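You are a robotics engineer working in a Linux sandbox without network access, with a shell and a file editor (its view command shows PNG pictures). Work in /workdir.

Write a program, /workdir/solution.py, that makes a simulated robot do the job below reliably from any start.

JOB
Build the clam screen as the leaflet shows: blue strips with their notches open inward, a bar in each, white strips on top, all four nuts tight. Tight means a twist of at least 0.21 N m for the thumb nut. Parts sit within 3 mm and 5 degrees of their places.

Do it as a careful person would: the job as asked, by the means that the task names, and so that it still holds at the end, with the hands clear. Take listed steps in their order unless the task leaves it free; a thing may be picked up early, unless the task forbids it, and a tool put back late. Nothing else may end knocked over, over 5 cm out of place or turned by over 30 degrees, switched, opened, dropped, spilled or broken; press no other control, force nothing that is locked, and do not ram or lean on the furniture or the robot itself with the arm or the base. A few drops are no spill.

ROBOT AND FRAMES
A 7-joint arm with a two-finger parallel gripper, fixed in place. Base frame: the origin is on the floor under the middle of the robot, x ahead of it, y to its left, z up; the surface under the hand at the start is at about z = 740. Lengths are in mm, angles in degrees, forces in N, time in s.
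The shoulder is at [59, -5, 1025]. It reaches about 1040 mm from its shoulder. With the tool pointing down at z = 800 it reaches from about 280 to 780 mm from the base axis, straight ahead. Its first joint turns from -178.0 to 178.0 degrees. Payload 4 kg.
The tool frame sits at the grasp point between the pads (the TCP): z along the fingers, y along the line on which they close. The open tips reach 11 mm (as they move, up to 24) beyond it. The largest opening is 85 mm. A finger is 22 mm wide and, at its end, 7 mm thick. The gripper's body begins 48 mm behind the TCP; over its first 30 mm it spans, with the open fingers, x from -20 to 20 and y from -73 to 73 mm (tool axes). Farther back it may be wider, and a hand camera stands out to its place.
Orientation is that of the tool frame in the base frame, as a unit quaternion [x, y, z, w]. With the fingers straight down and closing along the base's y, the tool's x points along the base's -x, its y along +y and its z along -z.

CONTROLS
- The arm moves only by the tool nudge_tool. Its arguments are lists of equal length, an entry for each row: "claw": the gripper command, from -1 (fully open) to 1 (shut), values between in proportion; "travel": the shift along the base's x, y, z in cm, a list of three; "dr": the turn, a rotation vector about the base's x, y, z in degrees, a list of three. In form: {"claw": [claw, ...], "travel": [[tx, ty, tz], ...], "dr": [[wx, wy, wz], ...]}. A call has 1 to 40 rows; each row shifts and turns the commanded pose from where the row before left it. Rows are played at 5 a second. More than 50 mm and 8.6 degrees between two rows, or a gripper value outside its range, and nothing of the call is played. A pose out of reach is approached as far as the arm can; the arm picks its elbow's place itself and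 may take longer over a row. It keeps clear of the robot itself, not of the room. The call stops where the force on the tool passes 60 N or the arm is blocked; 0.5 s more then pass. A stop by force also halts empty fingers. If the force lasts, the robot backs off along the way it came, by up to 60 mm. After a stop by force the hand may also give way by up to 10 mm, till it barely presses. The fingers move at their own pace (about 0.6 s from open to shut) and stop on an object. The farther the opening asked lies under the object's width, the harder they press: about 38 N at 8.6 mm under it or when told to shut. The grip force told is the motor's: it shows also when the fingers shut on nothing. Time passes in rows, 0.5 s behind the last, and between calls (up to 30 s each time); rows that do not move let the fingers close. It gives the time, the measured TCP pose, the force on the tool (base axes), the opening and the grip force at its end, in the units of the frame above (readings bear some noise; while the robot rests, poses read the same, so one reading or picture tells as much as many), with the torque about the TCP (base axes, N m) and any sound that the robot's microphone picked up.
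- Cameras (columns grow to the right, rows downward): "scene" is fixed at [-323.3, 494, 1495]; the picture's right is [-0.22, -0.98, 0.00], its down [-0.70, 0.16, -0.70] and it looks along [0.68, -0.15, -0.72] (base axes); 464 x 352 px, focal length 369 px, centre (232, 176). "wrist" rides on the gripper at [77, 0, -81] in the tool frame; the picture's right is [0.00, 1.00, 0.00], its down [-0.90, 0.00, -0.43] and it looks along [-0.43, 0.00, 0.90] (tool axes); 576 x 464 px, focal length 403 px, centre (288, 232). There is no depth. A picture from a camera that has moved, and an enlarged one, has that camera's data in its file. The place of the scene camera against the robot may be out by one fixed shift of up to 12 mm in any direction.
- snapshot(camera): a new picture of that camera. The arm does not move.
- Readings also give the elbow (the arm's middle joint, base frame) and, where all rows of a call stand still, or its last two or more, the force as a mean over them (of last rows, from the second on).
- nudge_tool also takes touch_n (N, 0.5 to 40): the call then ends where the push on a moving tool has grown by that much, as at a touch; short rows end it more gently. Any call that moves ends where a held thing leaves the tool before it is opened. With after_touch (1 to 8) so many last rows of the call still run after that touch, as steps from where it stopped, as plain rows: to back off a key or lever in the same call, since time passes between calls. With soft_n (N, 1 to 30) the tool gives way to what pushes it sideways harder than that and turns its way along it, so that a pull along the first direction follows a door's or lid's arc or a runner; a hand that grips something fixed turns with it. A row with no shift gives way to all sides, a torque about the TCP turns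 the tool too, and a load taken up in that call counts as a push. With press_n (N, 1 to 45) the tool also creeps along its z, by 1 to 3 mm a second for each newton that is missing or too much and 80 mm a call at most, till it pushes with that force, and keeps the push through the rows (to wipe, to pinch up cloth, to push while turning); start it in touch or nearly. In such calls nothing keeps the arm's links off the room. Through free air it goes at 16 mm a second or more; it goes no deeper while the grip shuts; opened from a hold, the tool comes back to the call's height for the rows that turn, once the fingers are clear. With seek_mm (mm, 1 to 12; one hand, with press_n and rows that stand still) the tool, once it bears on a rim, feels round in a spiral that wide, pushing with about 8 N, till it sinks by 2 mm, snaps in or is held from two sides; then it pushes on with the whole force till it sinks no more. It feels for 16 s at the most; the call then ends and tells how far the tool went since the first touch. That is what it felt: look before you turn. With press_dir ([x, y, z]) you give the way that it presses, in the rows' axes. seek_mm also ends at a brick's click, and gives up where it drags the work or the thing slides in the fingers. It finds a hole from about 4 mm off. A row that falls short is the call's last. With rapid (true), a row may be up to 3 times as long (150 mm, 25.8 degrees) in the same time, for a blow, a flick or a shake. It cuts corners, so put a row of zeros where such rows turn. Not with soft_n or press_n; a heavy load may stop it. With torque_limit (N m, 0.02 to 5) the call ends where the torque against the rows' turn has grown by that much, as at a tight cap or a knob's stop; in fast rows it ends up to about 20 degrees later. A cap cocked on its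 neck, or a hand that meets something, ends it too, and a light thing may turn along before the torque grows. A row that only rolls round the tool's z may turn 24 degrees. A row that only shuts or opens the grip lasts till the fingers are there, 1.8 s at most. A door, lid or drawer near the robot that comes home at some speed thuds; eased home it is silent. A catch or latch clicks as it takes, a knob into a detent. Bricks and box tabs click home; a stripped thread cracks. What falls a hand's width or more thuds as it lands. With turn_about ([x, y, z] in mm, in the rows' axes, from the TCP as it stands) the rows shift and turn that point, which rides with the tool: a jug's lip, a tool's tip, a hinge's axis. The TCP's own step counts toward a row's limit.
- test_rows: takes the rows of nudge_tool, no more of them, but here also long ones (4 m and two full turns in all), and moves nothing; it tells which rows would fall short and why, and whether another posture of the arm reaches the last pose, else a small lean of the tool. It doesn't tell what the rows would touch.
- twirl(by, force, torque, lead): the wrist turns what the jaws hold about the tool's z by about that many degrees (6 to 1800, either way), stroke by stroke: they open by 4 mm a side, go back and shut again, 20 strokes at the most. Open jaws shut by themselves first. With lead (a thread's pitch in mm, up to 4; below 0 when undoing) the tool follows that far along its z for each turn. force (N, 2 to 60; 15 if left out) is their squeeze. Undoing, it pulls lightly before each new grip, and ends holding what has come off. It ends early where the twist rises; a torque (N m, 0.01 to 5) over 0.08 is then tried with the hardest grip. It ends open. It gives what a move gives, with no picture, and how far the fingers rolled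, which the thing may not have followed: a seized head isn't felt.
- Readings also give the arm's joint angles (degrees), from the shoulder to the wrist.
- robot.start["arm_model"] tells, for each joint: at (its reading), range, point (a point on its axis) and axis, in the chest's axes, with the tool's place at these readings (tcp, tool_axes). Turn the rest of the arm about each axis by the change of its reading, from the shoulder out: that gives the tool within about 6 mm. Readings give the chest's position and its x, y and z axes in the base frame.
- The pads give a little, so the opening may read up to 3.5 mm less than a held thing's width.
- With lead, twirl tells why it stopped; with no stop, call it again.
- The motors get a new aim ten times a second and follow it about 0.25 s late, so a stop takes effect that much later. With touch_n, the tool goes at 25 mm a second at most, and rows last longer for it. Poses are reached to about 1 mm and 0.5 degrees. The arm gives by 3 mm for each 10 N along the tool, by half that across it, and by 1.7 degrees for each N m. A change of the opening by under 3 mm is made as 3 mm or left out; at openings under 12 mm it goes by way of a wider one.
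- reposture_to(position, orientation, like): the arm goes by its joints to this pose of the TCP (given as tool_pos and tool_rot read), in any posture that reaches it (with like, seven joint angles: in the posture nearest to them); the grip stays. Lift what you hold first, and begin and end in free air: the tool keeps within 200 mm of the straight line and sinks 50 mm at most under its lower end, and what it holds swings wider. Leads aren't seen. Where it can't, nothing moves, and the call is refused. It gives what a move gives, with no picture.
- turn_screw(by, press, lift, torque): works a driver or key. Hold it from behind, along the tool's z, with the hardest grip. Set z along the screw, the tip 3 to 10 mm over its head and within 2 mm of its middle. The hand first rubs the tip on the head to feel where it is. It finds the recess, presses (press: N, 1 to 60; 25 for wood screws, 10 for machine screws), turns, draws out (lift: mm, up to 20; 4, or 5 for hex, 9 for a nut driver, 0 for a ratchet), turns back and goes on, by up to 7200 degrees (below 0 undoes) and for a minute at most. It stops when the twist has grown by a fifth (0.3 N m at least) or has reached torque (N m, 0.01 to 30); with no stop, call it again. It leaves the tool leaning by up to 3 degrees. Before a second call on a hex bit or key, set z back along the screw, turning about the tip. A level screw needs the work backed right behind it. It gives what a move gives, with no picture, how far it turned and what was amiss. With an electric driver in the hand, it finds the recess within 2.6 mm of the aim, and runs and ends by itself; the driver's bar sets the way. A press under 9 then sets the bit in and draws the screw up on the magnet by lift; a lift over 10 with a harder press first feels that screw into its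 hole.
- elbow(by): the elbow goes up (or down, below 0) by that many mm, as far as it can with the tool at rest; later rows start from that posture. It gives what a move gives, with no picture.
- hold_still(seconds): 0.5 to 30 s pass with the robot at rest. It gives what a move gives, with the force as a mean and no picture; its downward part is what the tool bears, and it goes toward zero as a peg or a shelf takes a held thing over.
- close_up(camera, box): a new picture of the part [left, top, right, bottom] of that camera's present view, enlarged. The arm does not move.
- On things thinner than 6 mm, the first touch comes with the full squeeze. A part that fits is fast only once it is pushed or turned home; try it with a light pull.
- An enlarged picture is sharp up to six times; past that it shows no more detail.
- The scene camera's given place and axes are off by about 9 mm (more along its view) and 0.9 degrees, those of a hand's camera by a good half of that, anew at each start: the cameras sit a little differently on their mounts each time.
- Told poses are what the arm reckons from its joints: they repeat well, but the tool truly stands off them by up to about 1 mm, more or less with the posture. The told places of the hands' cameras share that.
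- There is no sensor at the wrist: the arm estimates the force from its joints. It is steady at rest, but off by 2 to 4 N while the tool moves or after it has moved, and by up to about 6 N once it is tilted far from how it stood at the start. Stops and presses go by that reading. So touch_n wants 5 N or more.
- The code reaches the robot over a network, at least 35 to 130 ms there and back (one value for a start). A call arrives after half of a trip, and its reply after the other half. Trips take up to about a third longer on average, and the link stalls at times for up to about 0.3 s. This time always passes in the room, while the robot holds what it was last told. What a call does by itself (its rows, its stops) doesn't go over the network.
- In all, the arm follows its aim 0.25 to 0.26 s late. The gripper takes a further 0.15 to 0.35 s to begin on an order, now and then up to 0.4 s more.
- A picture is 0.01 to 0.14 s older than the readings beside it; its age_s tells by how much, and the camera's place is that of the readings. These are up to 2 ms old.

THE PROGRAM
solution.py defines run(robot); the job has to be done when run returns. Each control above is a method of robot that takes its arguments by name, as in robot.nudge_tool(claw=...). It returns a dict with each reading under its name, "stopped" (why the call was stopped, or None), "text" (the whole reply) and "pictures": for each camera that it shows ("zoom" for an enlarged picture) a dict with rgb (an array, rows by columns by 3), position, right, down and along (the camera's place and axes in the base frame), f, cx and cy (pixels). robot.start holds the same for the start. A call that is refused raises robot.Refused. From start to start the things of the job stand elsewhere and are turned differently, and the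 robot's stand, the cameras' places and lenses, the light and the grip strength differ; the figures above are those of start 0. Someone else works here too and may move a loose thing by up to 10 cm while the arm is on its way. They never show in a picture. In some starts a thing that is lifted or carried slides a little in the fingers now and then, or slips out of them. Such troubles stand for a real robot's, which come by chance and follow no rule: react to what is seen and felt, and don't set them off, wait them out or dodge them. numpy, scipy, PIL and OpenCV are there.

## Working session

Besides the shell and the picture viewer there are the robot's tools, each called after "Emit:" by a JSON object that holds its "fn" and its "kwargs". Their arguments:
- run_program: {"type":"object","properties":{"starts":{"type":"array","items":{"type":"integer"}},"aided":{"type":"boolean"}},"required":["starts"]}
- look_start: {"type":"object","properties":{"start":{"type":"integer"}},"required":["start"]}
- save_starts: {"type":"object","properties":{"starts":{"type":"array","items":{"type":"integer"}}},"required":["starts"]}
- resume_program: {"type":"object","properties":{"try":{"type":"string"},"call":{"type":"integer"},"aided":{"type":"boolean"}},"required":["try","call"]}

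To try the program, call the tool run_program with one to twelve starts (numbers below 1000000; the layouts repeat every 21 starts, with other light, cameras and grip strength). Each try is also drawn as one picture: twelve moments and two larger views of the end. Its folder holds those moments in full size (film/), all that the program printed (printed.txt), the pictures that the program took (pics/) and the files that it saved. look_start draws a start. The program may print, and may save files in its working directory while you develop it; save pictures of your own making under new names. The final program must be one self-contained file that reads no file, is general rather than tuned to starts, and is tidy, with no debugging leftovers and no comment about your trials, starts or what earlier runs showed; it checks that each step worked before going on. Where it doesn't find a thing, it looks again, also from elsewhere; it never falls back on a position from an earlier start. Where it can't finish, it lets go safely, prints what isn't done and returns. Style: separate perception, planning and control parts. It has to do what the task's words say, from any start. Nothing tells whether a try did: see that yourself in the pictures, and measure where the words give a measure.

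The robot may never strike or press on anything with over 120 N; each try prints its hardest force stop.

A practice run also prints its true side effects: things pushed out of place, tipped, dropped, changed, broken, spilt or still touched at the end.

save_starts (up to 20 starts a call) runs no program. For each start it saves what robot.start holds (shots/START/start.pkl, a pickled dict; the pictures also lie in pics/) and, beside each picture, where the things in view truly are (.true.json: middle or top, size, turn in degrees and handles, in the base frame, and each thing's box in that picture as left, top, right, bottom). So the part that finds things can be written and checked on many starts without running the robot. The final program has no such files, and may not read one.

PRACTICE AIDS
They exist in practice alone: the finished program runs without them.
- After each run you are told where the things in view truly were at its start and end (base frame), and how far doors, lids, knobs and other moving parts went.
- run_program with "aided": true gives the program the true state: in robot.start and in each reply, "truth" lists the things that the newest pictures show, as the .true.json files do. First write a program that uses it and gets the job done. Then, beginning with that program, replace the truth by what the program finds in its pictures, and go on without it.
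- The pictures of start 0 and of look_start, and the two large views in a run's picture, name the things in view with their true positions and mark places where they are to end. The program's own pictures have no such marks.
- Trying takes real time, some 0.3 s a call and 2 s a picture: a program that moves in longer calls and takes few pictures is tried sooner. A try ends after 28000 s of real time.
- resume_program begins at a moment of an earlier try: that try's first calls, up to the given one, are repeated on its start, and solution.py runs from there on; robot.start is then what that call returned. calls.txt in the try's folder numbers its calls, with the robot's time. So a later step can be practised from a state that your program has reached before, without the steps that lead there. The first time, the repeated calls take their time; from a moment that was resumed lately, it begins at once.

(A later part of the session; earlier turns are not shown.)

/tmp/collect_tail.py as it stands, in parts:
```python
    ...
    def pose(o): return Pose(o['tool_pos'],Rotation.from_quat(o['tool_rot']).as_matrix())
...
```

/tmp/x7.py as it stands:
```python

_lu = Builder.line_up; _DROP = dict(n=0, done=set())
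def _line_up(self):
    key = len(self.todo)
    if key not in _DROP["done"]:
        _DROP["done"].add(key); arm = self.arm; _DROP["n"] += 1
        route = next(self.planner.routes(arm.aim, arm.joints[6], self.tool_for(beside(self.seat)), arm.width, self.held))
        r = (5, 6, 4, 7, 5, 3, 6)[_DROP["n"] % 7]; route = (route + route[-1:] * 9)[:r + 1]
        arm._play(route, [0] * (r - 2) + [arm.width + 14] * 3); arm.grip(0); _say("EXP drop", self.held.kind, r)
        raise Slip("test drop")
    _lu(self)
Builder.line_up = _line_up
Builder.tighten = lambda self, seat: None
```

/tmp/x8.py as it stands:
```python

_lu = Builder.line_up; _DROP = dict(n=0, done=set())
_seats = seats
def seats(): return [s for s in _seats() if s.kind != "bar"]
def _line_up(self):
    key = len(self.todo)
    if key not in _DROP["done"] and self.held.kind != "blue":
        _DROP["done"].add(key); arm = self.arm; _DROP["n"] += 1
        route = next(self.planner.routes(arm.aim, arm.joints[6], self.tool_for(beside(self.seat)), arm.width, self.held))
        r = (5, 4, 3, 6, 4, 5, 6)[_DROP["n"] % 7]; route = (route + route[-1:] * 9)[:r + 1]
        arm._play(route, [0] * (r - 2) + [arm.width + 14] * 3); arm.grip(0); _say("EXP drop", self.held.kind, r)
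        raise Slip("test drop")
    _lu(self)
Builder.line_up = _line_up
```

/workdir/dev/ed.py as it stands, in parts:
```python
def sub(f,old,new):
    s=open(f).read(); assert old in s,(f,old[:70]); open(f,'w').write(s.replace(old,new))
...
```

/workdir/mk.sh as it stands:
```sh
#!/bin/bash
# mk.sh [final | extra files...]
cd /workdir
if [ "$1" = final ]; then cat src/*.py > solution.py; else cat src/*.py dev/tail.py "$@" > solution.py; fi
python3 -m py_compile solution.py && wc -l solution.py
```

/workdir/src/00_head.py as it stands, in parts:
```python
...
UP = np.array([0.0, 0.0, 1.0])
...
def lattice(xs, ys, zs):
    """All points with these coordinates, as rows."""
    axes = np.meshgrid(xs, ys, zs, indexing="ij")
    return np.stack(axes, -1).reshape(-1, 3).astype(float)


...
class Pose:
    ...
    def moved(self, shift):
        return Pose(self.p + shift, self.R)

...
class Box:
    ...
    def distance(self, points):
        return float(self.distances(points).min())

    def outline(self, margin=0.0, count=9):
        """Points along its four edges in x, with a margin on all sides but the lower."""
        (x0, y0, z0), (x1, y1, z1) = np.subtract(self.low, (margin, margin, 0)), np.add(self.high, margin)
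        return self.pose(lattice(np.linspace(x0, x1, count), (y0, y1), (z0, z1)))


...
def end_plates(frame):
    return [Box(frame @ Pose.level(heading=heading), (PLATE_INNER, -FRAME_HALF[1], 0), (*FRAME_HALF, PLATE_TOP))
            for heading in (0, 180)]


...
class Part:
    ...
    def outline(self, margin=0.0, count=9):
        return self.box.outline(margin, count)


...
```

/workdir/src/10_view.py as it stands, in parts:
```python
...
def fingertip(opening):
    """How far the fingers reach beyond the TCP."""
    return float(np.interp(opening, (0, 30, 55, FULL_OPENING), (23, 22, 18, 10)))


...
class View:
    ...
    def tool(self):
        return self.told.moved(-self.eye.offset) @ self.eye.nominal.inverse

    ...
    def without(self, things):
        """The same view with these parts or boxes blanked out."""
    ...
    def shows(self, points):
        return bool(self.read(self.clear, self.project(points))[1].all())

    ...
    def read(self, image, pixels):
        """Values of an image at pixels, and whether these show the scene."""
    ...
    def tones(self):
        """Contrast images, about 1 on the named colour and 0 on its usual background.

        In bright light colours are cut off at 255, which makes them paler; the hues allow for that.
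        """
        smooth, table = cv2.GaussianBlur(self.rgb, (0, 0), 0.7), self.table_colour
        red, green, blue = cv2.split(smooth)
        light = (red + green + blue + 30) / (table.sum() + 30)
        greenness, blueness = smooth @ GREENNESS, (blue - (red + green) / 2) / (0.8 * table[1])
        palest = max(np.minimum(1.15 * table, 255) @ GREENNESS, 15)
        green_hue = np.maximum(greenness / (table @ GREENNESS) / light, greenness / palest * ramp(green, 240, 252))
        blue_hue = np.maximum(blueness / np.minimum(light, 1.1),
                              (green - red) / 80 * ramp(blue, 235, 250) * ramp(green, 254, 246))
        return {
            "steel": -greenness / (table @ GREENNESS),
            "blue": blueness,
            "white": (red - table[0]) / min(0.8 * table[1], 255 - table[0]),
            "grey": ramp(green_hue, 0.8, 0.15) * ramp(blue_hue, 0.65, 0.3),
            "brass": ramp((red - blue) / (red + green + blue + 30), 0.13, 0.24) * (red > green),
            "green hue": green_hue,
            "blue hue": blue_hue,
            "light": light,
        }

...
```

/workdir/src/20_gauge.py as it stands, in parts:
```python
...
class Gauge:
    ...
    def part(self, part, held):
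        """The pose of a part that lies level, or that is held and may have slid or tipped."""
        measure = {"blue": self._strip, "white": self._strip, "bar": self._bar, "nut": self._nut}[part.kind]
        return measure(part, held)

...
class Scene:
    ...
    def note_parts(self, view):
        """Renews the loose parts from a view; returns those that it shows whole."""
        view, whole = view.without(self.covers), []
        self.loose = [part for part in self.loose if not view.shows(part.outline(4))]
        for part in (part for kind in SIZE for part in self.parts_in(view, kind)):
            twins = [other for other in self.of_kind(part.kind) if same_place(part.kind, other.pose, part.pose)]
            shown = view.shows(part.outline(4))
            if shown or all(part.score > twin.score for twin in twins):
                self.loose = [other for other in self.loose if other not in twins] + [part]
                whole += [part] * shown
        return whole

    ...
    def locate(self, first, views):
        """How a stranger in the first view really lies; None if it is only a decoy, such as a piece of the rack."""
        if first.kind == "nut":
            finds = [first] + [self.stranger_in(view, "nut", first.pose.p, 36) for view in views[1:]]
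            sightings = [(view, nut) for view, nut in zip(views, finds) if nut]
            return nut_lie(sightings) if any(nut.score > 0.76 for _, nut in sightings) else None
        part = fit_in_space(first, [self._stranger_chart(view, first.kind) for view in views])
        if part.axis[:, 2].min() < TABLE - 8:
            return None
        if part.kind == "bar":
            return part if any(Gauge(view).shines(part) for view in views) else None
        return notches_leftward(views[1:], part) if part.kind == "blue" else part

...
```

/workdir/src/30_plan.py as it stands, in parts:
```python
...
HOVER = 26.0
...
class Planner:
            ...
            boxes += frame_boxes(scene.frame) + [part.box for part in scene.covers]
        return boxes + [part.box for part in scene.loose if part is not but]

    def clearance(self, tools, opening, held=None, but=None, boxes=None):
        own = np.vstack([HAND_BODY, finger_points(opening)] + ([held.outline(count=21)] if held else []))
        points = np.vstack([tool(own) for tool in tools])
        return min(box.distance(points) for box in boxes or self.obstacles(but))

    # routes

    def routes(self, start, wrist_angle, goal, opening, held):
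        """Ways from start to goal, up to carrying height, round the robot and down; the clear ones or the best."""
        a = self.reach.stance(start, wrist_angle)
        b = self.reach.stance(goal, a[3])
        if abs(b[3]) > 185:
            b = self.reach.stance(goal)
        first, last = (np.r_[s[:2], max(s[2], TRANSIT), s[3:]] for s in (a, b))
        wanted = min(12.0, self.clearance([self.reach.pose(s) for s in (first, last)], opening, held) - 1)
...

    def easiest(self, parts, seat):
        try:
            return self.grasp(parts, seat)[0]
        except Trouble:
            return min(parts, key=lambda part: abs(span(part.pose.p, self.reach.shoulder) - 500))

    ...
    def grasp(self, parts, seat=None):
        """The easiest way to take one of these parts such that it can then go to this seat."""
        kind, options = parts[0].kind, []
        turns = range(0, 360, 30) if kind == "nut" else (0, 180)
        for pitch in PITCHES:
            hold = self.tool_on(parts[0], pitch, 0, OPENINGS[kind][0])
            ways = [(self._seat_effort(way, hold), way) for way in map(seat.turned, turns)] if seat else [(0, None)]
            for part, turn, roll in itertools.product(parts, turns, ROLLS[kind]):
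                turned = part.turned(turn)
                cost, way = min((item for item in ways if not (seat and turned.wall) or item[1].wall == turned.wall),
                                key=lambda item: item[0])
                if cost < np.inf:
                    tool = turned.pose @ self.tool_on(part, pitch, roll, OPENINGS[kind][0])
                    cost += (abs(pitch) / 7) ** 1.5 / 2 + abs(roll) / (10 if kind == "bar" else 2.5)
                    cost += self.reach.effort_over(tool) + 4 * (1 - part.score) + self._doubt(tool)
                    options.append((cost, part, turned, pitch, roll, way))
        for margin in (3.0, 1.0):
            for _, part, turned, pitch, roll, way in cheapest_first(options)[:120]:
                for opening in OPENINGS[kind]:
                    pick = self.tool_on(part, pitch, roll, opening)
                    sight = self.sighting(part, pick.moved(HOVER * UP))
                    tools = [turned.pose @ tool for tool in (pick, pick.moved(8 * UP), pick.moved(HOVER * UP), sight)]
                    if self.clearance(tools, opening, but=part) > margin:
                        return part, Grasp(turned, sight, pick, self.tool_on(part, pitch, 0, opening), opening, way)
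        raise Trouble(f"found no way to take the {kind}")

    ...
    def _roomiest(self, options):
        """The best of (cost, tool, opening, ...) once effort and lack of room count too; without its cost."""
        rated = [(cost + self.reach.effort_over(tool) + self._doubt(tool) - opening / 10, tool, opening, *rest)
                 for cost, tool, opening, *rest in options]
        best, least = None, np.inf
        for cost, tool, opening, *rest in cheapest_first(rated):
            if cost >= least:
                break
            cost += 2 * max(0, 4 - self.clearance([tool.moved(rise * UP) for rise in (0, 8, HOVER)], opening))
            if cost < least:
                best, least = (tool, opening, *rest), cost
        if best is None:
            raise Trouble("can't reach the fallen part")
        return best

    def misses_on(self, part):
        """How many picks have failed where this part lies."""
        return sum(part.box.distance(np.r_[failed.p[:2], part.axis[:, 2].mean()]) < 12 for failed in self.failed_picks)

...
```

```bash
cd /workdir && sed -n 300,600p src/50_build.py
```

```text
            if part := self.scene.locate(first, views):
                self.lost = first
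                self.shaken |= frame_area(self.scene.frame).distance(first.outline()) < 20
                return part, views
            self.scene.decoys.append(first)
        return None, [above]

    def right_nut(self, nut):
        """Takes a fallen nut, and sets it down with the hand swung so that it tips toward upright."""
        tool, opening, pitch = self.planner.righting_grasp(nut)
        self.grab(nut, tool, opening)
        swung = hand_pose(self.origin.p, hand_angles(self.origin)[0], pitch)
        points = (swung @ self.held.pose)(nut_outline())
        lowest = min(points[:, 2].min(), swung(finger_points(self.arm.width))[:, 2].min() - 2)
        self.held = nut.at(swung.inverse @ Pose.level(*points.mean(0)[:2], lowest, swung.heading))
        self.lost = self.set_down(self.scene.frame)

    def lay_out(self, part, overturned):
        """Moves a strip or bar into the open; a strip that doesn't lie right gets a quarter turn toward its -y."""
        self.grab(part, *self.planner.rough_grasp(part))
        on_side = self.arm.width < GRIP_WIDTH[part.kind] - 4
        if part.kind == "blue" and (overturned or on_side):
            self.tip_on_rails()
        else:
            self.lost = self.set_down(self.scene.frame)
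            if on_side:
                self.push_over(self.lost)
        self.planner.failed_picks.clear()

    def tip_on_rails(self):
        """Leaves the held strip lying across the frame, turned onto its next face."""
        tool = self.planner.tipping_pose(self.held)
        self.travel(tool.moved(HOVER * UP))
        self.arm.lower_to(tool.p[2] - 4, pace=3)
        self.lost = self.held.within(tool).on_table()
        self.let_go(TIPPING_OPENING)
        self.arm.move(self.arm.aim @ Pose((0, 0, -45)), pace=8)

    def push_over(self, strip):
        """Lays down a strip that stands on edge between the open fingers; a rising stroke keeps it from sliding."""
        start = self.arm.aim.moved((TABLE + 9 - self.arm.aim(finger_points(self.arm.width))[:, 2].min()) * UP)
        self.arm.feel(start, start.moved(strip.pose.R @ (0, -30, 18)), pace=3)

    def grab(self, part, tool, opening):
        """Takes hold of a part whose pose is only roughly known, reaching deeper after each miss."""
        room = tool(finger_points(GRIP_WIDTH[part.kind]))[:, 2].min() - TABLE - 1
        deeper = min(1 + 3 * self.planner.misses_on(part), room)
        self.planner.failed_picks.append(tool)
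        self.travel(tool.at_height(max(TRANSIT, tool.p[2] + HOVER)), opening)
        self.arm.lower_to(tool.p[2] - deeper)
        if self.arm.pose.p[2] > tool.p[2] + 12 or not 6 < self.arm.grip(0) < GRIP_WIDTH[part.kind] + 5:
            raise Trouble(f"missed the fallen {part.kind} part")
        self.origin = self.arm.pose
        self.held = part.within(self.origin.inverse)
        self.arm.rise(30, pace=8)

    # fitting parts

    def fit(self):
        """Fills the next seat. Further attempts look for the frame anew, and some take a fresh grip."""
        seat = self.todo[0]
        if self.attempt:
            self.find_frame()
        if self.held and (self.attempt % 3 == 2 or self.lost or not self.frame_in_reach()):
            self.lost = self.set_down(self.scene.frame)
        if self.lost:
            self.retrieve()
            self.find_frame()
        self.bring_frame_in_reach()
        insert, finish = {"bar": (self.seat_bar, self.check_bar), "nut": (self.seat_nut, self.tighten)}.get(
            seat.kind, (self.seat_strip, self.check_strip))
        if not self.placed:
            if not self.held:
                if self.shaken and seat.kind == "white":
                    self.review_bars()
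                self.fetch(seat)
            self.line_up()
            insert()
            self.placed = True
        finish(seat)

    def tool_for(self, place):
        """The tool's pose that puts the held part at this place in the frame's axes."""
        return self.scene.frame @ place @ self.held.pose.inverse

    def line_up(self):
        """Measures the held part and the frame in one picture."""
        self.travel(self.tool_for(beside(self.seat)))
        view = self.eye.look()
        self.gauge_held(view)
        self.scene.frame = Gauge(view).frame(self.scene.frame, self.scene.covers + [self.held.within(view.tool)])

    def hover(self, height):
        """Holds the part exactly over its seat, with its underside this far above the table."""
        mark = self.held.pose((STUD_X if self.held.kind in ("blue", "white") else 0, 0, 0))
        self.arm.settle(self.tool_for(self.seat.pose.at_height(height)), mark)

    def underside(self):
        """How high the held part is above the table."""
        return (self.arm.pose @ self.held.pose).p[2] - TABLE

    def lower_held(self, height, pace=4.0, force=Arm.TOUCH):
        self.arm.lower_to(self.arm.pose.p[2] + height - self.underside(), pace, force)

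    def work_down(self, height):
        """Lowers the held strip, circling where a hole catches; returns whether both got down to this height."""
        holes = lattice((-STUD_X, STUD_X), 0, 0)
        for attempt in range(5):
            if attempt:
                self.arm.circle()
            self.lower_held(min(height, self.underside() - 1), pace=2, force=7)
            view = self.eye.look()
            self.gauge_held(view)
            if self.held.within(view.tool).pose(holes)[:, 2].max() < TABLE + height + 3:
                return True
        return False

    def work_home(self):
        """Works the held strip over the studs' shoulders; if one end stays up, lifts it level again.

        A hole that rests on a shoulder only tips the strip in the fingers, too slightly to be felt or seen.
        """
        home = SEAT[self.seat.kind]
        self.work_down(STUD_SHOULDER - 5.5)
        self.arm.circle()
        self.lower_held(home - 1, force=10)
        if self.underside() < home + 4:
            return True
        self.gauge_held(self.eye.look())
        self.arm.move(self.tool_for(self.seat.pose.at_height(STUD_SHOULDER + 3)), pace=4)
        self.gauge_held(self.eye.look())
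        return False

    def seat_strip(self):
        self.hover(STUD_TOP + 4)
        if not self.work_down(STUD_TOP - 8):
            raise Trouble("the strip didn't pass over both studs")
        if not any(self.work_home() for _ in range(3)):
            raise Trouble("the strip catches on a stud's shoulder")
        if self.seat.kind == "blue":
            outward = self.scene.frame.R[:, 1] * np.sign(self.seat.pose.p[1])
            self.arm.feel(self.arm.aim.moved(1.2 * outward), pace=0.6)
        self.let_go(36)

    def seat_bar(self):
        self.hover(SEAT["bar"] + 14)
        self.lower_held(SEAT["bar"] - 3, pace=3)
        if self.underside() > SEAT["bar"] + 2.2:
            self.arm.sway(3 * self.scene.frame.R[:, 1])
        if self.underside() > SEAT["bar"] + 3:
            raise Trouble("the bar didn't drop into its notches")
        self.let_go(22)

    def seat_nut(self):
        """Sets the nut on its stud. Feeling for the stud may draw the frame along."""
        self.hover(STUD_TOP + 4)
        entered = STUD_TOP - NUT_ENTRY + 2.5
        self.lower_held(STUD_TOP - NUT_ENTRY - 3, pace=2)
        if self.underside() > entered:
            self.arm.seek(3)
        if self.underside() > entered:
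            raise Trouble("the nut didn't find the stud")
        drawn = self.held.within(self.arm.pose).pose.p - self.scene.frame(self.seat.pose.p)
        self.scene.frame = self.scene.frame.moved(drawn * (1, 1, 0))
        self.let_go(44)

    # checking and finishing parts

    def missing(self, seat):
        """Notes that the seat is empty after all, and that its part may lie nearby."""
        self.placed, self.lost = False, seat.within(self.scene.frame)
        return Trouble(f"the {seat.kind} part isn't on its seat")

    def take_off(self, part, seat):
        self.pick([part], seat)
        self.placed = False

    def inspect(self, seat, distance, slanted):
        """Looks at a seat; returns a gauge for the picture, and the part as it should lie."""
        part = seat.within(self.scene.frame)
        view = self.look_at(part.outline(8), distance, [side * part.pose.R[:, 1] for side in (-1, 1) if slanted])
        self.scene.frame = Gauge(view).frame(self.scene.frame, self.scene.covers + [part])
        return Gauge(view), seat.within(self.scene.frame)

    def check_strip(self, seat):
        """Sees that the strip lies flat, and makes sure by touch if the picture leaves a doubt."""
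        gauge, strip = self.inspect(seat, 240, slanted=True)
        lift = gauge.strip_lift(strip)
        if lift is None:
            raise self.missing(seat)
        if lift > 2 and not any(self.press_home(strip, way) for way in (90, 0, 45, 135)):
            self.take_off(strip, seat)
            raise Trouble(f"the {seat.kind} strip binds on the studs")

    def press_home(self, strip, way):
        """Presses on a strip's ends and rubs those that hang on a stud; returns whether both were down."""
        down = True
        for x in (22 - STUD_X, STUD_X - 22):
            if self.touch_top(strip.pose((x, 0, SIZE[strip.kind][2])), strip.pose.heading, 14) > 4:
                self.arm.sway(2.5 * unit(strip.pose.heading + way))
                down = False
        return down

    def check_bar(self, seat):
        gauge, bar = self.inspect(seat, 200, slanted=False)
        wall = gauge.wall_beyond(bar)
        if wall is None:
            raise self.missing(seat)
        if wall < WALL_SHOWN:
            self.take_off(bar, seat)
            raise Trouble("the bar rests on a wall")

    def review_bars(self):
        """Checks the bars again while they lie open; one that has been knocked out becomes the next to do."""
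        fitted = self.scene.fitted
        for seat in [seat for seat in fitted if seat.kind == "bar" and fitted[-1].kind == "bar"]:
            gauge, bar = self.inspect(seat, 200, slanted=False)
            if (gauge.wall_beyond(bar) or 0) < WALL_SHOWN:
                fitted.remove(seat)
                self.todo.insert(0, seat)
                self.placed = True
                raise Trouble("a bar has left its notches")
        self.shaken = False

    def touch_top(self, point, heading, force=Arm.TOUCH):
        """Presses the shut fingers down onto a point; returns how far above it they stop."""
        tool = self.planner.upright(point + fingertip(0) * UP, heading)
        self.travel(tool.at_height(TRANSIT), 0)
        self.arm.lower_to(tool.p[2] - 5, force=force)
        return self.arm.pose.p[2] - tool.p[2]

    def tighten(self, seat):
        nut = seat.within(self.scene.frame)
        nut = nut.at(Pose.level(*nut.pose.p, self.arm.pose.heading))
        grip = self.planner.tool_on(nut, 0, 0, 44)
        self.travel((nut.pose @ grip).at_height(TRANSIT), 44)
        try:
            tool = Gauge(self.eye.look()).part(nut, held=False) @ grip
        except Trouble:
            raise self.missing(seat) from None
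        self.arm.settle(tool.moved(16 * UP))
        self.arm.lower_to(tool.p[2])
        if self.arm.pose.p[2] > tool.p[2] + 3:
            raise Trouble("the fingers met something beside the nut")
        way = seat.pose.p[2] - SEAT["nut"]
        if self.screw_down(way) < way - 1.5:
            top = np.r_[tool.p[:2], TABLE + SEAT["nut"] + SIZE["nut"][2]]
            if self.touch_top(top, self.arm.pose.heading) > 3.3:
                raise Trouble("the nut has stuck before reaching the strip")

    def screw_down(self, way):
        """Turns the nut till it is tight; returns how far along the thread the fingers have turned.

        Beyond the nut's whole way they can only be slipping, and the lesser torque will do.
        """
        gone = 0.0
        for _ in range(6):
            turn, tight = self.arm.twirl(NUT_TORQUE if gone < way + 0.6 else NUT_TORQUE_LEAST)
            gone += turn / 360 * THREAD
            if tight:
                return gone
        raise Trouble("the nut doesn't get tight")

    def withdraw(self):
        """Puts down what is still held, and takes the hand up and clear of the work."""
        if self.held:
            self.set_down(self.scene.frame)
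        self.travel(self.reach.pose((self.reach.azimuth(self.arm.pose.p), 470, TABLE + 330, 0, 0, 0)))


def run(robot):
    builder = Builder(robot)
    try:
        builder.build()
    except (Trouble, DeadEnd, robot.Refused) as trouble:
        missing = ", ".join(seat.kind for seat in builder.todo)
        print(f"Not finished: {trouble}. Still to fit: {missing}.")
    try:
        builder.retry(builder.withdraw, 3)
    except (Trouble, robot.Refused) as trouble:
        print(f"Could not withdraw the hand: {trouble}.")
```

```bash
cd /workdir && ls /tmp/x*.py /tmp/src_0* -d; mkdir -p dev/keep && cp -r /tmp/src_043 /tmp/src_049 /tmp/x7.py /tmp/x8.py /tmp/x15.py /tmp/var3.py dev/keep/ 2>&1; cat dev/tail.py; cat /tmp/x15.py; cat dev/ed.py; cat dev/lib.py; ls runs/049_start136 runs/049_start138; ls runs/049_start136/pics | wc -l; ls shots | wc -l; ls shots/4200
```

```text
/tmp/src_025
/tmp/src_027
/tmp/src_030
/tmp/src_035
/tmp/src_037
/tmp/src_043
/tmp/src_047
/tmp/src_048
/tmp/src_049
/tmp/x1.py
/tmp/x10.py
/tmp/x11.py
/tmp/x12.py
/tmp/x13.py
/tmp/x14.py
/tmp/x15.py
/tmp/x2.py
/tmp/x3.py
/tmp/x4.py
/tmp/x5.py
/tmp/x6.py
/tmp/x7.py
/tmp/x8.py
/tmp/x9.py


# ---- dev logging
import warnings; warnings.simplefilter("ignore")
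import pickle as _pk, time as _tm, traceback as _tb
np.set_printoptions(suppress=True, linewidth=200, precision=2)
_LOG = open("log.txt", "w", buffering=1); _S = dict(t=0.0, calls=0, pic=0, depth=0, b=None); _REC = []
def _say(*a): print(f"{_S['t']:7.1f} c{_S['calls']:<4}" + " " * _S["depth"], *a, file=_LOG)
def _fmt(x):
    if isinstance(x, Pose): return str(np.r_[x.p, Rotation.from_matrix(x.R).as_euler("ZYX", degrees=True)])
    if isinstance(x, Part): return f"{x.kind}{_fmt(x.pose)}w{x.wall}"
    if isinstance(x, View): return f"pic{x.index}"
    if isinstance(x, (list, tuple)): return "[" + ",".join(map(_fmt, x[:4])) + "]"
    if isinstance(x, Grasp): return f"pick{x.pick.p}{np.array(hand_angles(x.pick))} o{x.opening}"
    if isinstance(x, float): return f"{x:.2f}"
    if isinstance(x, np.ndarray) and x.size > 6: return "pts"
    return str(x)[:100]
class _Robot:
    def __init__(s, r): s._r = r; s.start = r.start; s.Refused = r.Refused
    def __getattr__(s, name):
        def call(**k):
            _S["calls"] += 1
            try: o = getattr(s._r, name)(**k)
            except s._r.Refused as e: _S["calls"] -= 1; _say("REFUSED", name, e); raise
            _S["t"] = o.get("time", _S["t"])
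            if o.get("truth"): _S["truth"] = _S["last"] = o["truth"]
            extra = {x: o[x] for x in o if x not in ("stopped", "text", "time", "tool_pos", "tool_rot", "wrist_force", "wrist_torque", "width", "grasp_force", "joint angles", "elbow", "chest position", "chest axes", "pictures", "truth", "mean force") and not x.startswith("joints allow")}
            if name == "test_rows":
                if "fall short" in o["text"]: _say("? test", o["text"][:200])
            elif name != "snapshot":
                opts = {x: k[x] for x in k if x not in ("claw", "travel", "dr")}
                odd = [l for l in o["text"].split("\n") if ":" not in l[:60]]
                _say(".", name[:5], len(k.get("claw", "")), opts or "", o["tool_pos"], "F", o["wrist_force"], "w", o["width"], "q", [round(q) for q in o["joint angles"]], (o["stopped"] or "")[:110], extra or "", [l[:200] for l in odd if l != o["stopped"]] or "")
            return o
        return call
def _wrap(cls, name, quiet=False):
    f = getattr(cls, name)
    def g(self, *a, **k):
        if not quiet: _say(">", name, *map(_fmt, a), self.attempt if name == "fit" else "")
        if cls is Builder and name in ("fit", "seat_strip", "seat_bar", "seat_nut", "tighten", "withdraw", "retrieve"): _checkpoint(name)
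        if cls is Gauge: _REC.append((name, self.view.index, _pk.dumps((a, k))))
        if name in ("check_strip", "check_bar", "tighten"): _say("  u", round(_S.get("u", 0), 1))
        if name == "let_go" and self.held: _S["u"] = (self.arm.pose @ self.held.pose).p[2] - TABLE
        _S["depth"] += 1
        try: r = f(self, *a, **k)
        except Trouble as e:
            _S["depth"] -= 1
            if not getattr(e, "told", 0): _say("!! TROUBLE", name, f"pic{_S['pic']}", e); e.told = 1
            raise
        _S["depth"] -= 1
        if quiet: _say("=", name, f"pic{_S['pic']}", _fmt(r))
        if name == "part" and k.get("held"): g_ = r.inverse @ self.view.tool; _say("  grip", g_.p, np.array(hand_angles(g_)))
        if cls is Eye and name == "calibrate": _say("  mount", _fmt(self.nominal.inverse @ self.mount))
        if name in ("get_bearings",): _say("  leaflet", _fmt(self.scene.leaflet), [(p.kind, round(p.score, 2)) for p in self.scene.loose]); _say("  nuts", [p.pose.p for p in self.scene.of_kind("nut")])
        return r
    setattr(cls, name, g)
_VIEWS = {}; _CHECK = []
def _checkpoint(name):
    b = _S["b"]
    _CHECK.append((name, _S["calls"], _pk.dumps(dict(b={k: v for k, v in b.__dict__.items() if k not in ("arm", "eye", "scene", "reach", "planner", "get_bearings")}, scene=b.scene.__dict__, eye={k: v for k, v in b.eye.__dict__.items() if k not in ("robot", "arm")}, claw=b.arm.opening, aim=b.arm.aim, reach=b.reach.__dict__))))
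_look = Eye.look
def _look2(self):
    v = _look(self); _S["pic"] += 1; v.index = _S["pic"]
    _VIEWS[v.index] = dict(call=_S["calls"], width=self.arm.width, reading=(v.reading.p, v.reading.R), eye=[(self.nominal.p, self.nominal.R), (self.mount.p, self.mount.R), self.offset], table=self.table_colour, truth=_S.pop("truth", None))
    return v
Eye.look = _look2
for _n, _f in list(vars(Builder).items()):
    if callable(_f) and _n not in ("__init__", "retry", "travel", "look_from", "look_at", "tool_for", "build", "lower_held", "bring_frame_in_reach", "frame_in_reach", "missing", "inspect"): _wrap(Builder, _n, _n in ("gauge_held", "underside", "touch_top", "work_down", "work_home"))
for _n, _f in list(vars(Gauge).items()):
    if callable(_f) and _n[0] != "_": _wrap(Gauge, _n, True)
_tri = fit_in_space
def fit_in_space(first, charts):
    r = _tri(first, charts); _REC.append(("tri", charts[0].view.index, _pk.dumps((([(charts[0].view.index, first)], r), {}))))
    _say("= triangulate", charts[0].view.index, round(first.score, 2), [round(float(likeness(c.patch_fits(r.kind, r.pose))), 2) for c in charts], _fmt(r), r.axis[:, 2] - TABLE, "truth", sorted([(round(span(t["centre"], r.pose.p)), t["centre"], t["yaw"]) for t in _S.get("last") or []])[:1]); return r
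_nl = nut_lie
def nut_lie(s):
    r = _nl(s); _REC.append(("lie2", s[0][0].index, _pk.dumps((([(v.index, p) for v, p in s], r), {}))))
    _say("= nut_lie", [v.index for v, _ in s], meeting_point(s), r.pose((0, 0, 8.5)), "tilt", round(r.pose.tilt), round(bearing(r.pose.R[:, 2]))); return r
_wrap(Planner, "righting_grasp", True); _wrap(Planner, "tipping_pose", True); _wrap(Planner, "free_spot", True); _wrap(Scene, "stranger_in", True); _wrap(Scene, "lying_flat", True); _wrap(Scene, "locate", True); _wrap(Eye, "calibrate", True); _wrap(Planner, "grasp", True); _wrap(Planner, "frame_move", True)
_init = Builder.__init__
def _init2(self, robot):
    if _RESUME: robot.start = dict(robot.start, **_RESUME["start"])
    _init(self, robot); _S["b"] = self
    if _RESUME:
        import base64, io
        class U(_pk.Unpickler):
            def find_class(s, m, n): return globals()[n] if n in ("Pose", "Part", "Grasp") else super().find_class(m, n)
        st = U(io.BytesIO(base64.b64decode(_RESUME["state"]))).load()
        self.__dict__.update(st["b"]); self.scene.__dict__.update(st["scene"]); self.eye.__dict__.update(st["eye"]); self.arm.opening = st["claw"]; self.arm.holding = bool(self.held); self.arm.aim = st["aim"]; self.reach.__dict__.update(st["reach"])
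        self.get_bearings = lambda: None; _S["calls"] = _RESUME["call"]
Builder.__init__ = _init2
_run = run
def run(robot):
    import sys, types
    m = sys.modules.setdefault(Pose.__module__, types.ModuleType(Pose.__module__))
    for c in (Pose, Part, Grasp): setattr(m, c.__name__, c)
    try: _run(_Robot(robot))
    except Exception: _say(_tb.format_exc()); raise
    finally:
        _say("cpu", _tm.process_time()); _pk.dump(dict(views=_VIEWS, rec=_REC, check=_CHECK), open("log.pkl", "wb"))
        print("troubles:", sum("!! TROUBLE" in l for l in open("log.txt")))
_RESUME = None

_lu = Builder.line_up; _DROP = dict(n=2, done=set())
def _line_up(self):
    key = len(self.todo)
    if "rack" not in _DROP: _DROP["rack"] = np.mean([b.pose.p for b in self.scene.of_kind("bar")], 0)
    if key not in _DROP["done"] and self.held.kind in ("bar", "nut") and key not in (2, 1):
        _DROP["done"].add(key); arm = self.arm; _DROP["n"] += 1
        route = next(self.planner.routes(arm.aim, arm.joints[6], self.tool_for(beside(self.seat)), arm.width, self.held))
        r = (5, 6, 4, 7, 5, 3, 6)[_DROP["n"] % 7]; route = (route + route[-1:] * 9)[:r + 1]
        arm._play(route, [0] * (r - 2) + [arm.width + 14] * 3); arm.grip(0); _say("EXP drop", self.held.kind, r)
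        raise Slip("test drop")
    _lu(self)
Builder.line_up = _line_up
def _tighten(self, seat):
    if len(self.todo) == 2:
        self.lost = Part("nut", Pose(_DROP["rack"])).on_table(); _say("EXP phantom", self.lost.pose.p)
Builder.tighten = _tighten
def sub(f,old,new):
    s=open(f).read(); assert old in s,(f,old[:70]); open(f,'w').write(s.replace(old,new))
def cut(f,a,b,new):
    s=open(f).read(); i=s.index(a); j=s.index(b,i) if b else len(s); open(f,'w').write(s[:i]+new+s[j:])
H,V,G,P,A,B=['/workdir/src/'+n+'.py' for n in ('00_head','10_view','20_gauge','30_plan','40_arm','50_build')]
T='/workdir/dev/tail.py'
import glob,pickle,sys,time,numpy as np
np.set_printoptions(suppress=True,linewidth=200,precision=2)
exec(''.join(open(f).read() for f in sorted(glob.glob('/workdir/src/*.py'))))
from PIL import Image,ImageDraw
class FakeEye:
    def __init__(s):
        s.nominal=Pose((77,0,-80.9),euler('xyz',-25.5,0,90)); s.mount=s.nominal; s.offset=np.zeros(3); s.slack=10; s.table_colour=np.array([95,150,100.])
KIND={'screen frame':'frame','steel bar':'bar','notched strip':'blue','clamp strip':'white','thumb nut':'nut'}
def truths(L):
    T=[]
    for l in L:
        for t in (l.get('truth') or l['o'].get('truth') or []):
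            k=KIND.get(t['name']); c=np.array(t['centre'])
            if k and not any(k==a and span(c,b)<5 for a,b,_ in T): T.append((k,c,t['yaw']+(90 if k=='bar' else 0)))
    return T
def outline(view,kind,pose,im,col):
    if kind=='leaflet': P=[(0,-212,0),(0,212,0),(157,212,267),(157,-212,267)]
    else:
        a,b,h=(332,200,20) if kind=='frame' else SIZE[kind]; P=[(-a/2,-b/2,h),(a/2,-b/2,h),(a/2,b/2,h),(-a/2,b/2,h)]
    cv2.polylines(im,[(view.project(pose(P))*16).astype(np.int32)],True,col,1,cv2.LINE_AA,4)

TRACES=[]
_Trace=Trace
class Trace(_Trace):
    def __init__(s,view,tone,pose,edges,reach,least=0.1):
        super().__init__(view,tone,pose,edges,reach,least); s.pose,s.edges=pose,edges; TRACES[:]=[s]
def overlay(v,z=1):
    im=cv2.resize(v.rgb.astype(np.uint8),None,fx=z,fy=z,interpolation=cv2.INTER_CUBIC)
    cs,_=cv2.findContours(cv2.resize(v.clear,None,fx=z,fy=z,interpolation=cv2.INTER_NEAREST),cv2.RETR_LIST,cv2.CHAIN_APPROX_SIMPLE); cv2.drawContours(im,cs,-1,(255,0,255),1)
    for tr in TRACES:
        for p in tr.view.project(tr.pose(tr.edges[:,0])): cv2.circle(im,tuple(((p+.5)*z-.5).clip(-1e4,1e4).round().astype(int).tolist()),1,(255,0,0),-1)
        for p in tr.pixels: cv2.circle(im,tuple(((p+.5)*z-.5).round().astype(int).tolist()),1,(255,255,0),-1)
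    TRACES.clear()
    return im
def sheet(ims,cols,f='/tmp/a.png'):
    ims=list(ims)+[np.zeros_like(ims[0])]*(-len(ims)%cols)
    Image.fromarray(np.vstack([np.hstack(ims[i:i+cols]) for i in range(0,len(ims),cols)])).save(f)

import json,io
class _U(pickle.Unpickler):
    def find_class(s,m,n): return globals()[n] if n in ('Pose','Part','Grasp') else super().find_class(m,n)
def unp(b): return _U(io.BytesIO(b)).load()
def show(p): return np.r_[p.p,Rotation.from_matrix(p.R).as_euler('ZYX',degrees=True)]
class Run:
    def __init__(s,d):
        s.d=glob.glob(f'/workdir/runs/{d}*')[0]; s.log=pickle.load(open(s.d+'/log.pkl','rb')); s.files=[f for f in sorted(glob.glob(s.d+'/pics/*wrist.png'),key=lambda f:int(f.split('/')[-1].split('_')[0])) if not f.split('/')[-1].startswith('000')]
        s.files=s.files[len(s.files)-len(s.log['views']):]
    def view(s,k):
        m=s.log['views'][k]; f=s.files[k-1]; j=json.load(open(f[:-4]+'.json')); j['rgb']=np.array(Image.open(f).convert('RGB'))
        e=FakeEye(); e.nominal=Pose(*m['eye'][0]); e.mount=Pose(*m['eye'][1]); e.offset=m['eye'][2]; e.table_colour=np.float32(m['table'])
        return View(j,e,Pose(*m['reading']),m['width'])
    def calls(s,k=None): return [(n,i,unp(b)) for n,i,b in s.log['rec'] if k is None or i==k]
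    def state(s,k):
        c=s.log['views'][k]['call']; return unp([b for n,cc,b in s.log['check'] if cc<=c][-1])
def plot(sc,frames=(),marks=()):
    im=np.full((800,800,3),255,np.uint8); P=lambda p:np.c_[(p[:,0]+200)*.55,800-(p[:,1]+300)*.55].astype(np.int32)
    for p in P(SURROUNDINGS[sc.bare]): cv2.circle(im,tuple(p.tolist()),1,(0,190,0),-1)
    for p in sc.loose: cv2.polylines(im,[cv2.convexHull(P(p.outline()))],True,(0,0,0))
    for f in (sc.frame,*frames): cv2.polylines(im,[cv2.convexHull(P(f(lattice((-166,166),(-100,100),0))))],True,(0,0,255))
    for r in (340,690,760): cv2.polylines(im,[P(r*unit(np.arange(-50,101.))+(59,-5,0))],False,(255,0,255))
    for m in marks: cv2.circle(im,tuple(P(m[None])[0].tolist()),3,(255,0,0),-1)
    return im
runs/049_start136:
calls.txt
film.png
log.pkl
log.txt
printed.txt
solution.py

runs/049_start138:
calls.txt
film.png
log.pkl
log.txt
printed.txt
solution.py
0
107
pics
start.pklls: cannot access 'runs/049_start136/pics': No such file or directory
```

```bash
cd /workdir && python3 - <<'E'
import glob,re,collections
W=collections.defaultdict(list)
for f in sorted(glob.glob('runs/0[34]*/log.txt')):
    L=open(f).read().split('\n')
    for i,l in enumerate(L):
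        m=re.search(r'> grab (\w+)\[',l)
        if m:
            for k in L[i+1:i+12]:
                g=re.search(r'\. nudge 1 .* w ([\d.]+) ',k)
                if g: W[m.group(1)].append(float(g.group(1))); break
for k,v in W.items(): print(k,sorted(v))
E
cat dev/t_nuts.py | head -30; cat dev/sum.sh dev/exp.sh; cat /tmp/x8.py
```

```text
bar [0.0, 0.0, 0.0, 0.0, 0.0, 0.0, 0.0, 0.0, 0.0, 0.0, 0.0, 0.0, 0.0, 0.0, 0.0, 0.0, 0.0, 0.0, 0.0, 0.0, 0.0, 0.0, 0.0, 0.0, 0.0, 0.0, 0.0, 0.0, 0.0, 0.0, 9.5, 9.9, 9.9, 9.9, 9.9, 9.9, 9.9, 9.9, 9.9, 9.9, 9.9, 9.9, 9.9, 9.9, 9.9, 9.9, 9.9, 9.9, 9.9, 9.9, 9.9, 9.9, 9.9, 9.9, 9.9, 9.9, 9.9, 9.9, 9.9, 9.9, 9.9, 9.9, 9.9, 9.9, 9.9, 9.9, 9.9, 9.9, 9.9, 9.9, 10.0, 10.0, 10.0, 10.0, 10.0, 10.0, 10.0, 10.0, 10.0, 10.0, 10.0, 10.0, 10.0, 10.0, 10.0, 10.0, 10.0, 10.0, 10.0, 10.0, 10.0, 10.0, 10.0, 10.0, 10.0, 10.0, 10.0, 10.1, 10.1, 10.1, 10.1, 10.1, 10.1, 10.1, 10.1, 10.1, 10.1, 10.4, 10.4, 10.4, 10.4, 10.4, 10.4, 10.4, 10.4, 12.0, 12.2, 14.4, 19.8, 19.8]
blue [0.0, 0.0, 0.0, 0.0, 0.0, 0.0, 0.0, 0.0, 0.0, 12.0, 12.0, 12.0, 12.0, 12.0, 12.0, 12.0, 12.0, 12.0, 12.0, 12.0, 12.0, 12.0, 12.0, 12.0, 12.0, 12.0, 12.0, 12.0, 12.0, 12.0, 12.0, 12.0, 12.0, 12.0, 12.0, 12.0, 12.0, 12.0, 12.0, 12.0, 12.0, 12.0, 12.0, 12.0, 12.0, 12.0, 12.0, 12.0, 12.0, 12.0, 12.0, 12.0, 12.0, 12.0, 12.0, 12.0, 12.0, 12.0, 12.0, 12.0, 12.0, 12.0, 12.0, 12.0, 12.0, 12.1, 12.1, 12.1, 12.1, 12.1, 12.1, 12.1, 12.1, 12.1, 12.1, 12.1, 12.1, 12.1, 12.1, 12.1, 12.1, 12.1, 12.1, 12.1, 12.1, 12.1, 12.1, 12.1, 12.1, 12.1, 12.1, 12.1, 12.1, 12.1, 12.1, 12.1, 12.1, 12.1, 12.1, 12.1, 12.1, 12.1, 12.1, 12.1, 12.1, 12.1, 12.1, 12.1, 12.1, 12.1, 21.8, 21.8, 21.8, 21.8, 21.8, 21.8, 21.8, 21.8, 21.8, 21.8, 21.8, 21.8, 21.8, 21.8, 21.8, 21.9, 21.9, 22.0, 22.0, 22.0, 22.0, 22.0, 22.0, 22.0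, 22.0, 22.0, 22.0, 22.0, 22.0, 22.0, 22.0, 22.0, 22.0, 22.0, 22.0, 22.0, 22.0, 22.0, 22.0, 22.0, 22.0, 22.0, 22.0, 22.0, 22.0, 22.0, 22.0, 22.0, 22.0, 22.1, 22.1, 22.1, 22.1, 22.1, 22.1, 22.1, 22.1, 22.1, 22.1, 22.1, 22.1, 22.1, 22.1, 22.1, 22.1, 22.1, 22.1, 22.1, 22.1, 22.1, 22.1, 22.1, 22.1, 22.1, 22.1, 22.1, 22.1, 22.1, 22.1, 22.1, 22.1, 22.1, 22.1, 22.1, 22.1, 22.1, 22.1, 22.1, 22.1, 22.4, 23.1, 23.2, 23.5, 24.0, 24.4]
white [9.9, 10.0, 10.1, 21.8, 22.0, 22.1]
nut [0.0, 0.0, 0.0, 0.0, 12.0, 25.6, 25.9, 25.9, 25.9, 25.9, 25.9, 26.0, 26.0, 26.0, 26.2, 26.3, 27.2, 27.2, 27.5, 27.5, 27.5, 27.9, 31.2]
import re,glob,sys,numpy as np
num=lambda s:np.array(re.findall(r'-?[\d.]+',s),float)
for d in sorted(glob.glob('/workdir/runs/0[1-9]*')):
    if len(sys.argv)>1 and not any(a in d for a in sys.argv[1:]): continue
    try: L=open(d+'/log.txt').read().split('\n')
    except: continue
    out=[]; strips=[]
    for i,l in enumerate(L):
        if '> seat_strip' in l:
            g=[x for x in L[i-4:i] if ' grip [' in x]
            if g: a=num(g[-1].split('grip')[1]); strips.append(f'{a[1]:.1f}/{a[3]:.1f}')
        if '> seat_nut' not in l: continue
        try:
            g=num([x for x in L[i-4:i] if ' grip [' in x][-1].split('grip')[1]); h=num([x for x in L[i-5:i] if '= part' in x][-1].split('[')[1])[3]
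        except IndexError: continue
        j=i+1; P=[]
        while j<len(L) and '> let_go' not in L[j] and 'TROUBLE' not in L[j] and '> tighten' not in L[j]:
            m=re.search(r'nudge \d+ +(\{.*?\})? *\[([^]]*)\] F',L[j])
            if m: P.append((m.group(1) or '',num(m.group(2))))
            j+=1
        hov=[p for o,p in P if not o]; n=len(hov); c,s=np.cos(np.radians(h)),np.sin(np.radians(h))
        dd=P[-1][1]-hov[-1]; seek=any('seek' in o for o,_ in P)
        out.append(f"({g[0]:.1f},{g[1]:.1f} p{g[4]:.0f} n{n} {'S' if seek else '-'} {dd[0]*c+dd[1]*s:.1f},{-dd[0]*s+dd[1]*c:.1f})")
    if out: print(d.split('/')[-1].replace('start',''),' '.join(strips),'|',' '.join(out))
#!/bin/bash
# sum.sh prefix : short digest of runs
for r in /workdir/runs/$1*; do echo "== $(basename $r)"; sed -e 's/  */ /g' $r/log.txt | awk '
/= underside/{ if($6!=u){u=$6}; next}
/c[0-9]* u /{printf "u%s ",$4; next}
/press_n/{printf "J(%.0f) ",u; next}
/ nudge 39 \[/{printf "O(%.0f) ",u; next}
/= strip_lift/{printf "L%s ",$6; next}
/= wall_beyond/{printf "W%s ",$6; next}
/ twirl /{match($0,/rolled.: [-0-9.]*/); printf "t%d%s ",substr($0,RSTART+9,RLENGTH-9),($0~/torque asked/?"!":""); next}
/= touch_top/{printf "top%s ",$6; next}
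/> clear_or_draw/{printf "DRAW "; next}
/> set_down/{printf "SETDOWN "; next}
/> survey/{printf "S "; next}
/TROUBLE|Error|Traceback/{print "\n  " substr($0,1,150)}
END{print ""}'; done
for r in /workdir/runs/$1*; do echo "== $r"; sed -e 's/  */ /g' $r/log.txt | awk '/EXP/{printf "\n%s ",$0; next} /> tip_on_rails/{printf "TIP "} /> push_over/{printf "PUSH "} /> set_down/{printf "DOWN "} /> grab/{printf "GRAB "} /> right_nut/{printf "NUT "} /= wall_side/{printf "wall%s ",$6} /> seat_/{printf "SEAT "} /TROUBLE/{printf "[%s] ",$0} END{print ""}'; done

_lu = Builder.line_up; _DROP = dict(n=0, done=set())
_seats = seats
def seats(): return [s for s in _seats() if s.kind != "bar"]
def _line_up(self):
    key = len(self.todo)
    if key not in _DROP["done"] and self.held.kind != "blue":
        _DROP["done"].add(key); arm = self.arm; _DROP["n"] += 1
        route = next(self.planner.routes(arm.aim, arm.joints[6], self.tool_for(beside(self.seat)), arm.width, self.held))
        r = (5, 4, 3, 6, 4, 5, 6)[_DROP["n"] % 7]; route = (route + route[-1:] * 9)[:r + 1]
        arm._play(route, [0] * (r - 2) + [arm.width + 14] * 3); arm.grip(0); _say("EXP drop", self.held.kind, r)
        raise Slip("test drop")
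    _lu(self)
Builder.line_up = _line_up
```

```bash
cd /workdir && cat > /tmp/gl.py <<'E'
import glob,numpy as np,cv2
from PIL import Image
def ramp(v,a,b): return np.clip((v-a)/(b-a),0,1)
R=[]
for f in glob.glob('shots/*/pics/*wrist.png'):
    im=cv2.GaussianBlur(np.array(Image.open(f).convert('RGB')).astype(np.float32),(0,0),0.7)
    r,g,b=cv2.split(im)
    gl=ramp(r-b,55,85)*ramp(r,230,240)
    br=(r-b)[r>235]
    R.append((gl.sum(),f,np.percentile(br,[50,99]) if len(br)>50 else None))
for x in sorted(R,key=lambda x:-x[0])[:12]: print(x)
print(len(R))
E
python3 /tmp/gl.py; nproc; free -g
```

```text
(np.float32(0.4802739), 'shots/5006/pics/000_wrist.png', array([ 1.11889648, 17.33957062]))
(np.float32(0.11104119), 'shots/4205/pics/000_wrist.png', array([ 8.89047241, 18.77719437]))
(np.float32(0.0), 'shots/3/pics/000_wrist.png', array([ 0.54512024, 22.367901  ]))
(np.float32(0.0), 'shots/3019/pics/000_wrist.png', array([-1.50372314, -0.55803406]))
(np.float32(0.0), 'shots/4224/pics/000_wrist.png', array([ 7.37306213, 28.05202911]))
(np.float32(0.0), 'shots/3001/pics/000_wrist.png', array([-1.00521088,  0.50061951]))
(np.float32(0.0), 'shots/4234/pics/000_wrist.png', array([1.16574097, 7.80389771]))
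(np.float32(0.0), 'shots/4204/pics/000_wrist.png', array([35.17170715, 40.82240524]))
(np.float32(0.0), 'shots/4207/pics/000_wrist.png', array([16.83062744, 19.37037781]))
(np.float32(0.0), 'shots/3005/pics/000_wrist.png', array([12.06684875, 15.3061026 ]))
(np.float32(0.0), 'shots/4226/pics/000_wrist.png', array([5.10708618, 8.23985901]))
(np.float32(0.0), 'shots/3022/pics/000_wrist.png', array([ 9.92495728, 12.96396637]))
107
2
               total        used        free      shared  buff/cache   available
Mem:               3           0           3           0           0           3
Swap:              0           0           0
```

```bash
cd /workdir && cat > /tmp/e.py <<'E'
exec(open('/workdir/dev/ed.py').read())
sub(V,'''        return {
            "steel":''','''        brass_hue = np.maximum(ramp((red - blue) / (red + green + blue + 30), 0.13, 0.24) * (red > green),
                               ramp(red - blue, 55, 85) * ramp(red, 230, 240))
        return {
            "steel":''')
sub(V,'''            "brass": ramp((red - blue) / (red + green + blue + 30), 0.13, 0.24) * (red > green),''','''            "brass": brass_hue,''')
sub(G,'first.pose.p, 36)','first.pose.p, 20)')
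sub(G,'''        """Renews the loose parts from a view; returns those that it shows whole."""
        view, whole = view.without(self.covers), []
        self.loose = [part for part in self.loose if not view.shows(part.outline(4))]''','''        """Renews the loose parts from a view; returns those that lie wholly within it."""
        uncovered, whole = view.without(self.covers), []
        self.loose = [part for part in self.loose if not uncovered.shows(part.outline(4))]''')
sub(P,'''    # routes
''','''    def pinches_frame(self, tool, opening):
        """Whether one of the frame's thin end plates would stand between the fingers."""
        jaw = tool(lattice((-11, 0, 11), np.linspace(-opening / 2, opening / 2, 15), fingertip(opening)))
        return any(plate.distance(jaw) < 0 for plate in end_plates(self.scene.frame))

    # routes
''')
sub(P,'''                    if self.clearance(tools, opening, but=part) > margin:''','''                    if self.clearance(tools, opening, but=part) > margin and not self.pinches_frame(tools[0], opening):''')
sub(P,'''            cost += 2 * max(0, 4 - self.clearance([tool.moved(rise * UP) for rise in (0, 8, HOVER)], opening))
            if cost < least:''','''            room = self.clearance([tool.moved(rise * UP) for rise in (0, 8, HOVER)], opening)
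            cost += 2 * max(0, 4 - room) + 3 * max(0, -room)
            if cost < least and not self.pinches_frame(tool, opening):''')
sub(P,'''    def easiest(self, parts, seat):
''','''    def easiest(self, parts, seat):
        parts = [part for part in parts if self.misses_on(part) < 2] or parts
''')
sub(B,'GRIP_WIDTH[part.kind] + 5:','GRIP_WIDTH[part.kind] + 3:')
E
python3 /tmp/e.py && awk 'length>120' src/*.py; ./mk.sh
```

```text
2351 solution.py
```

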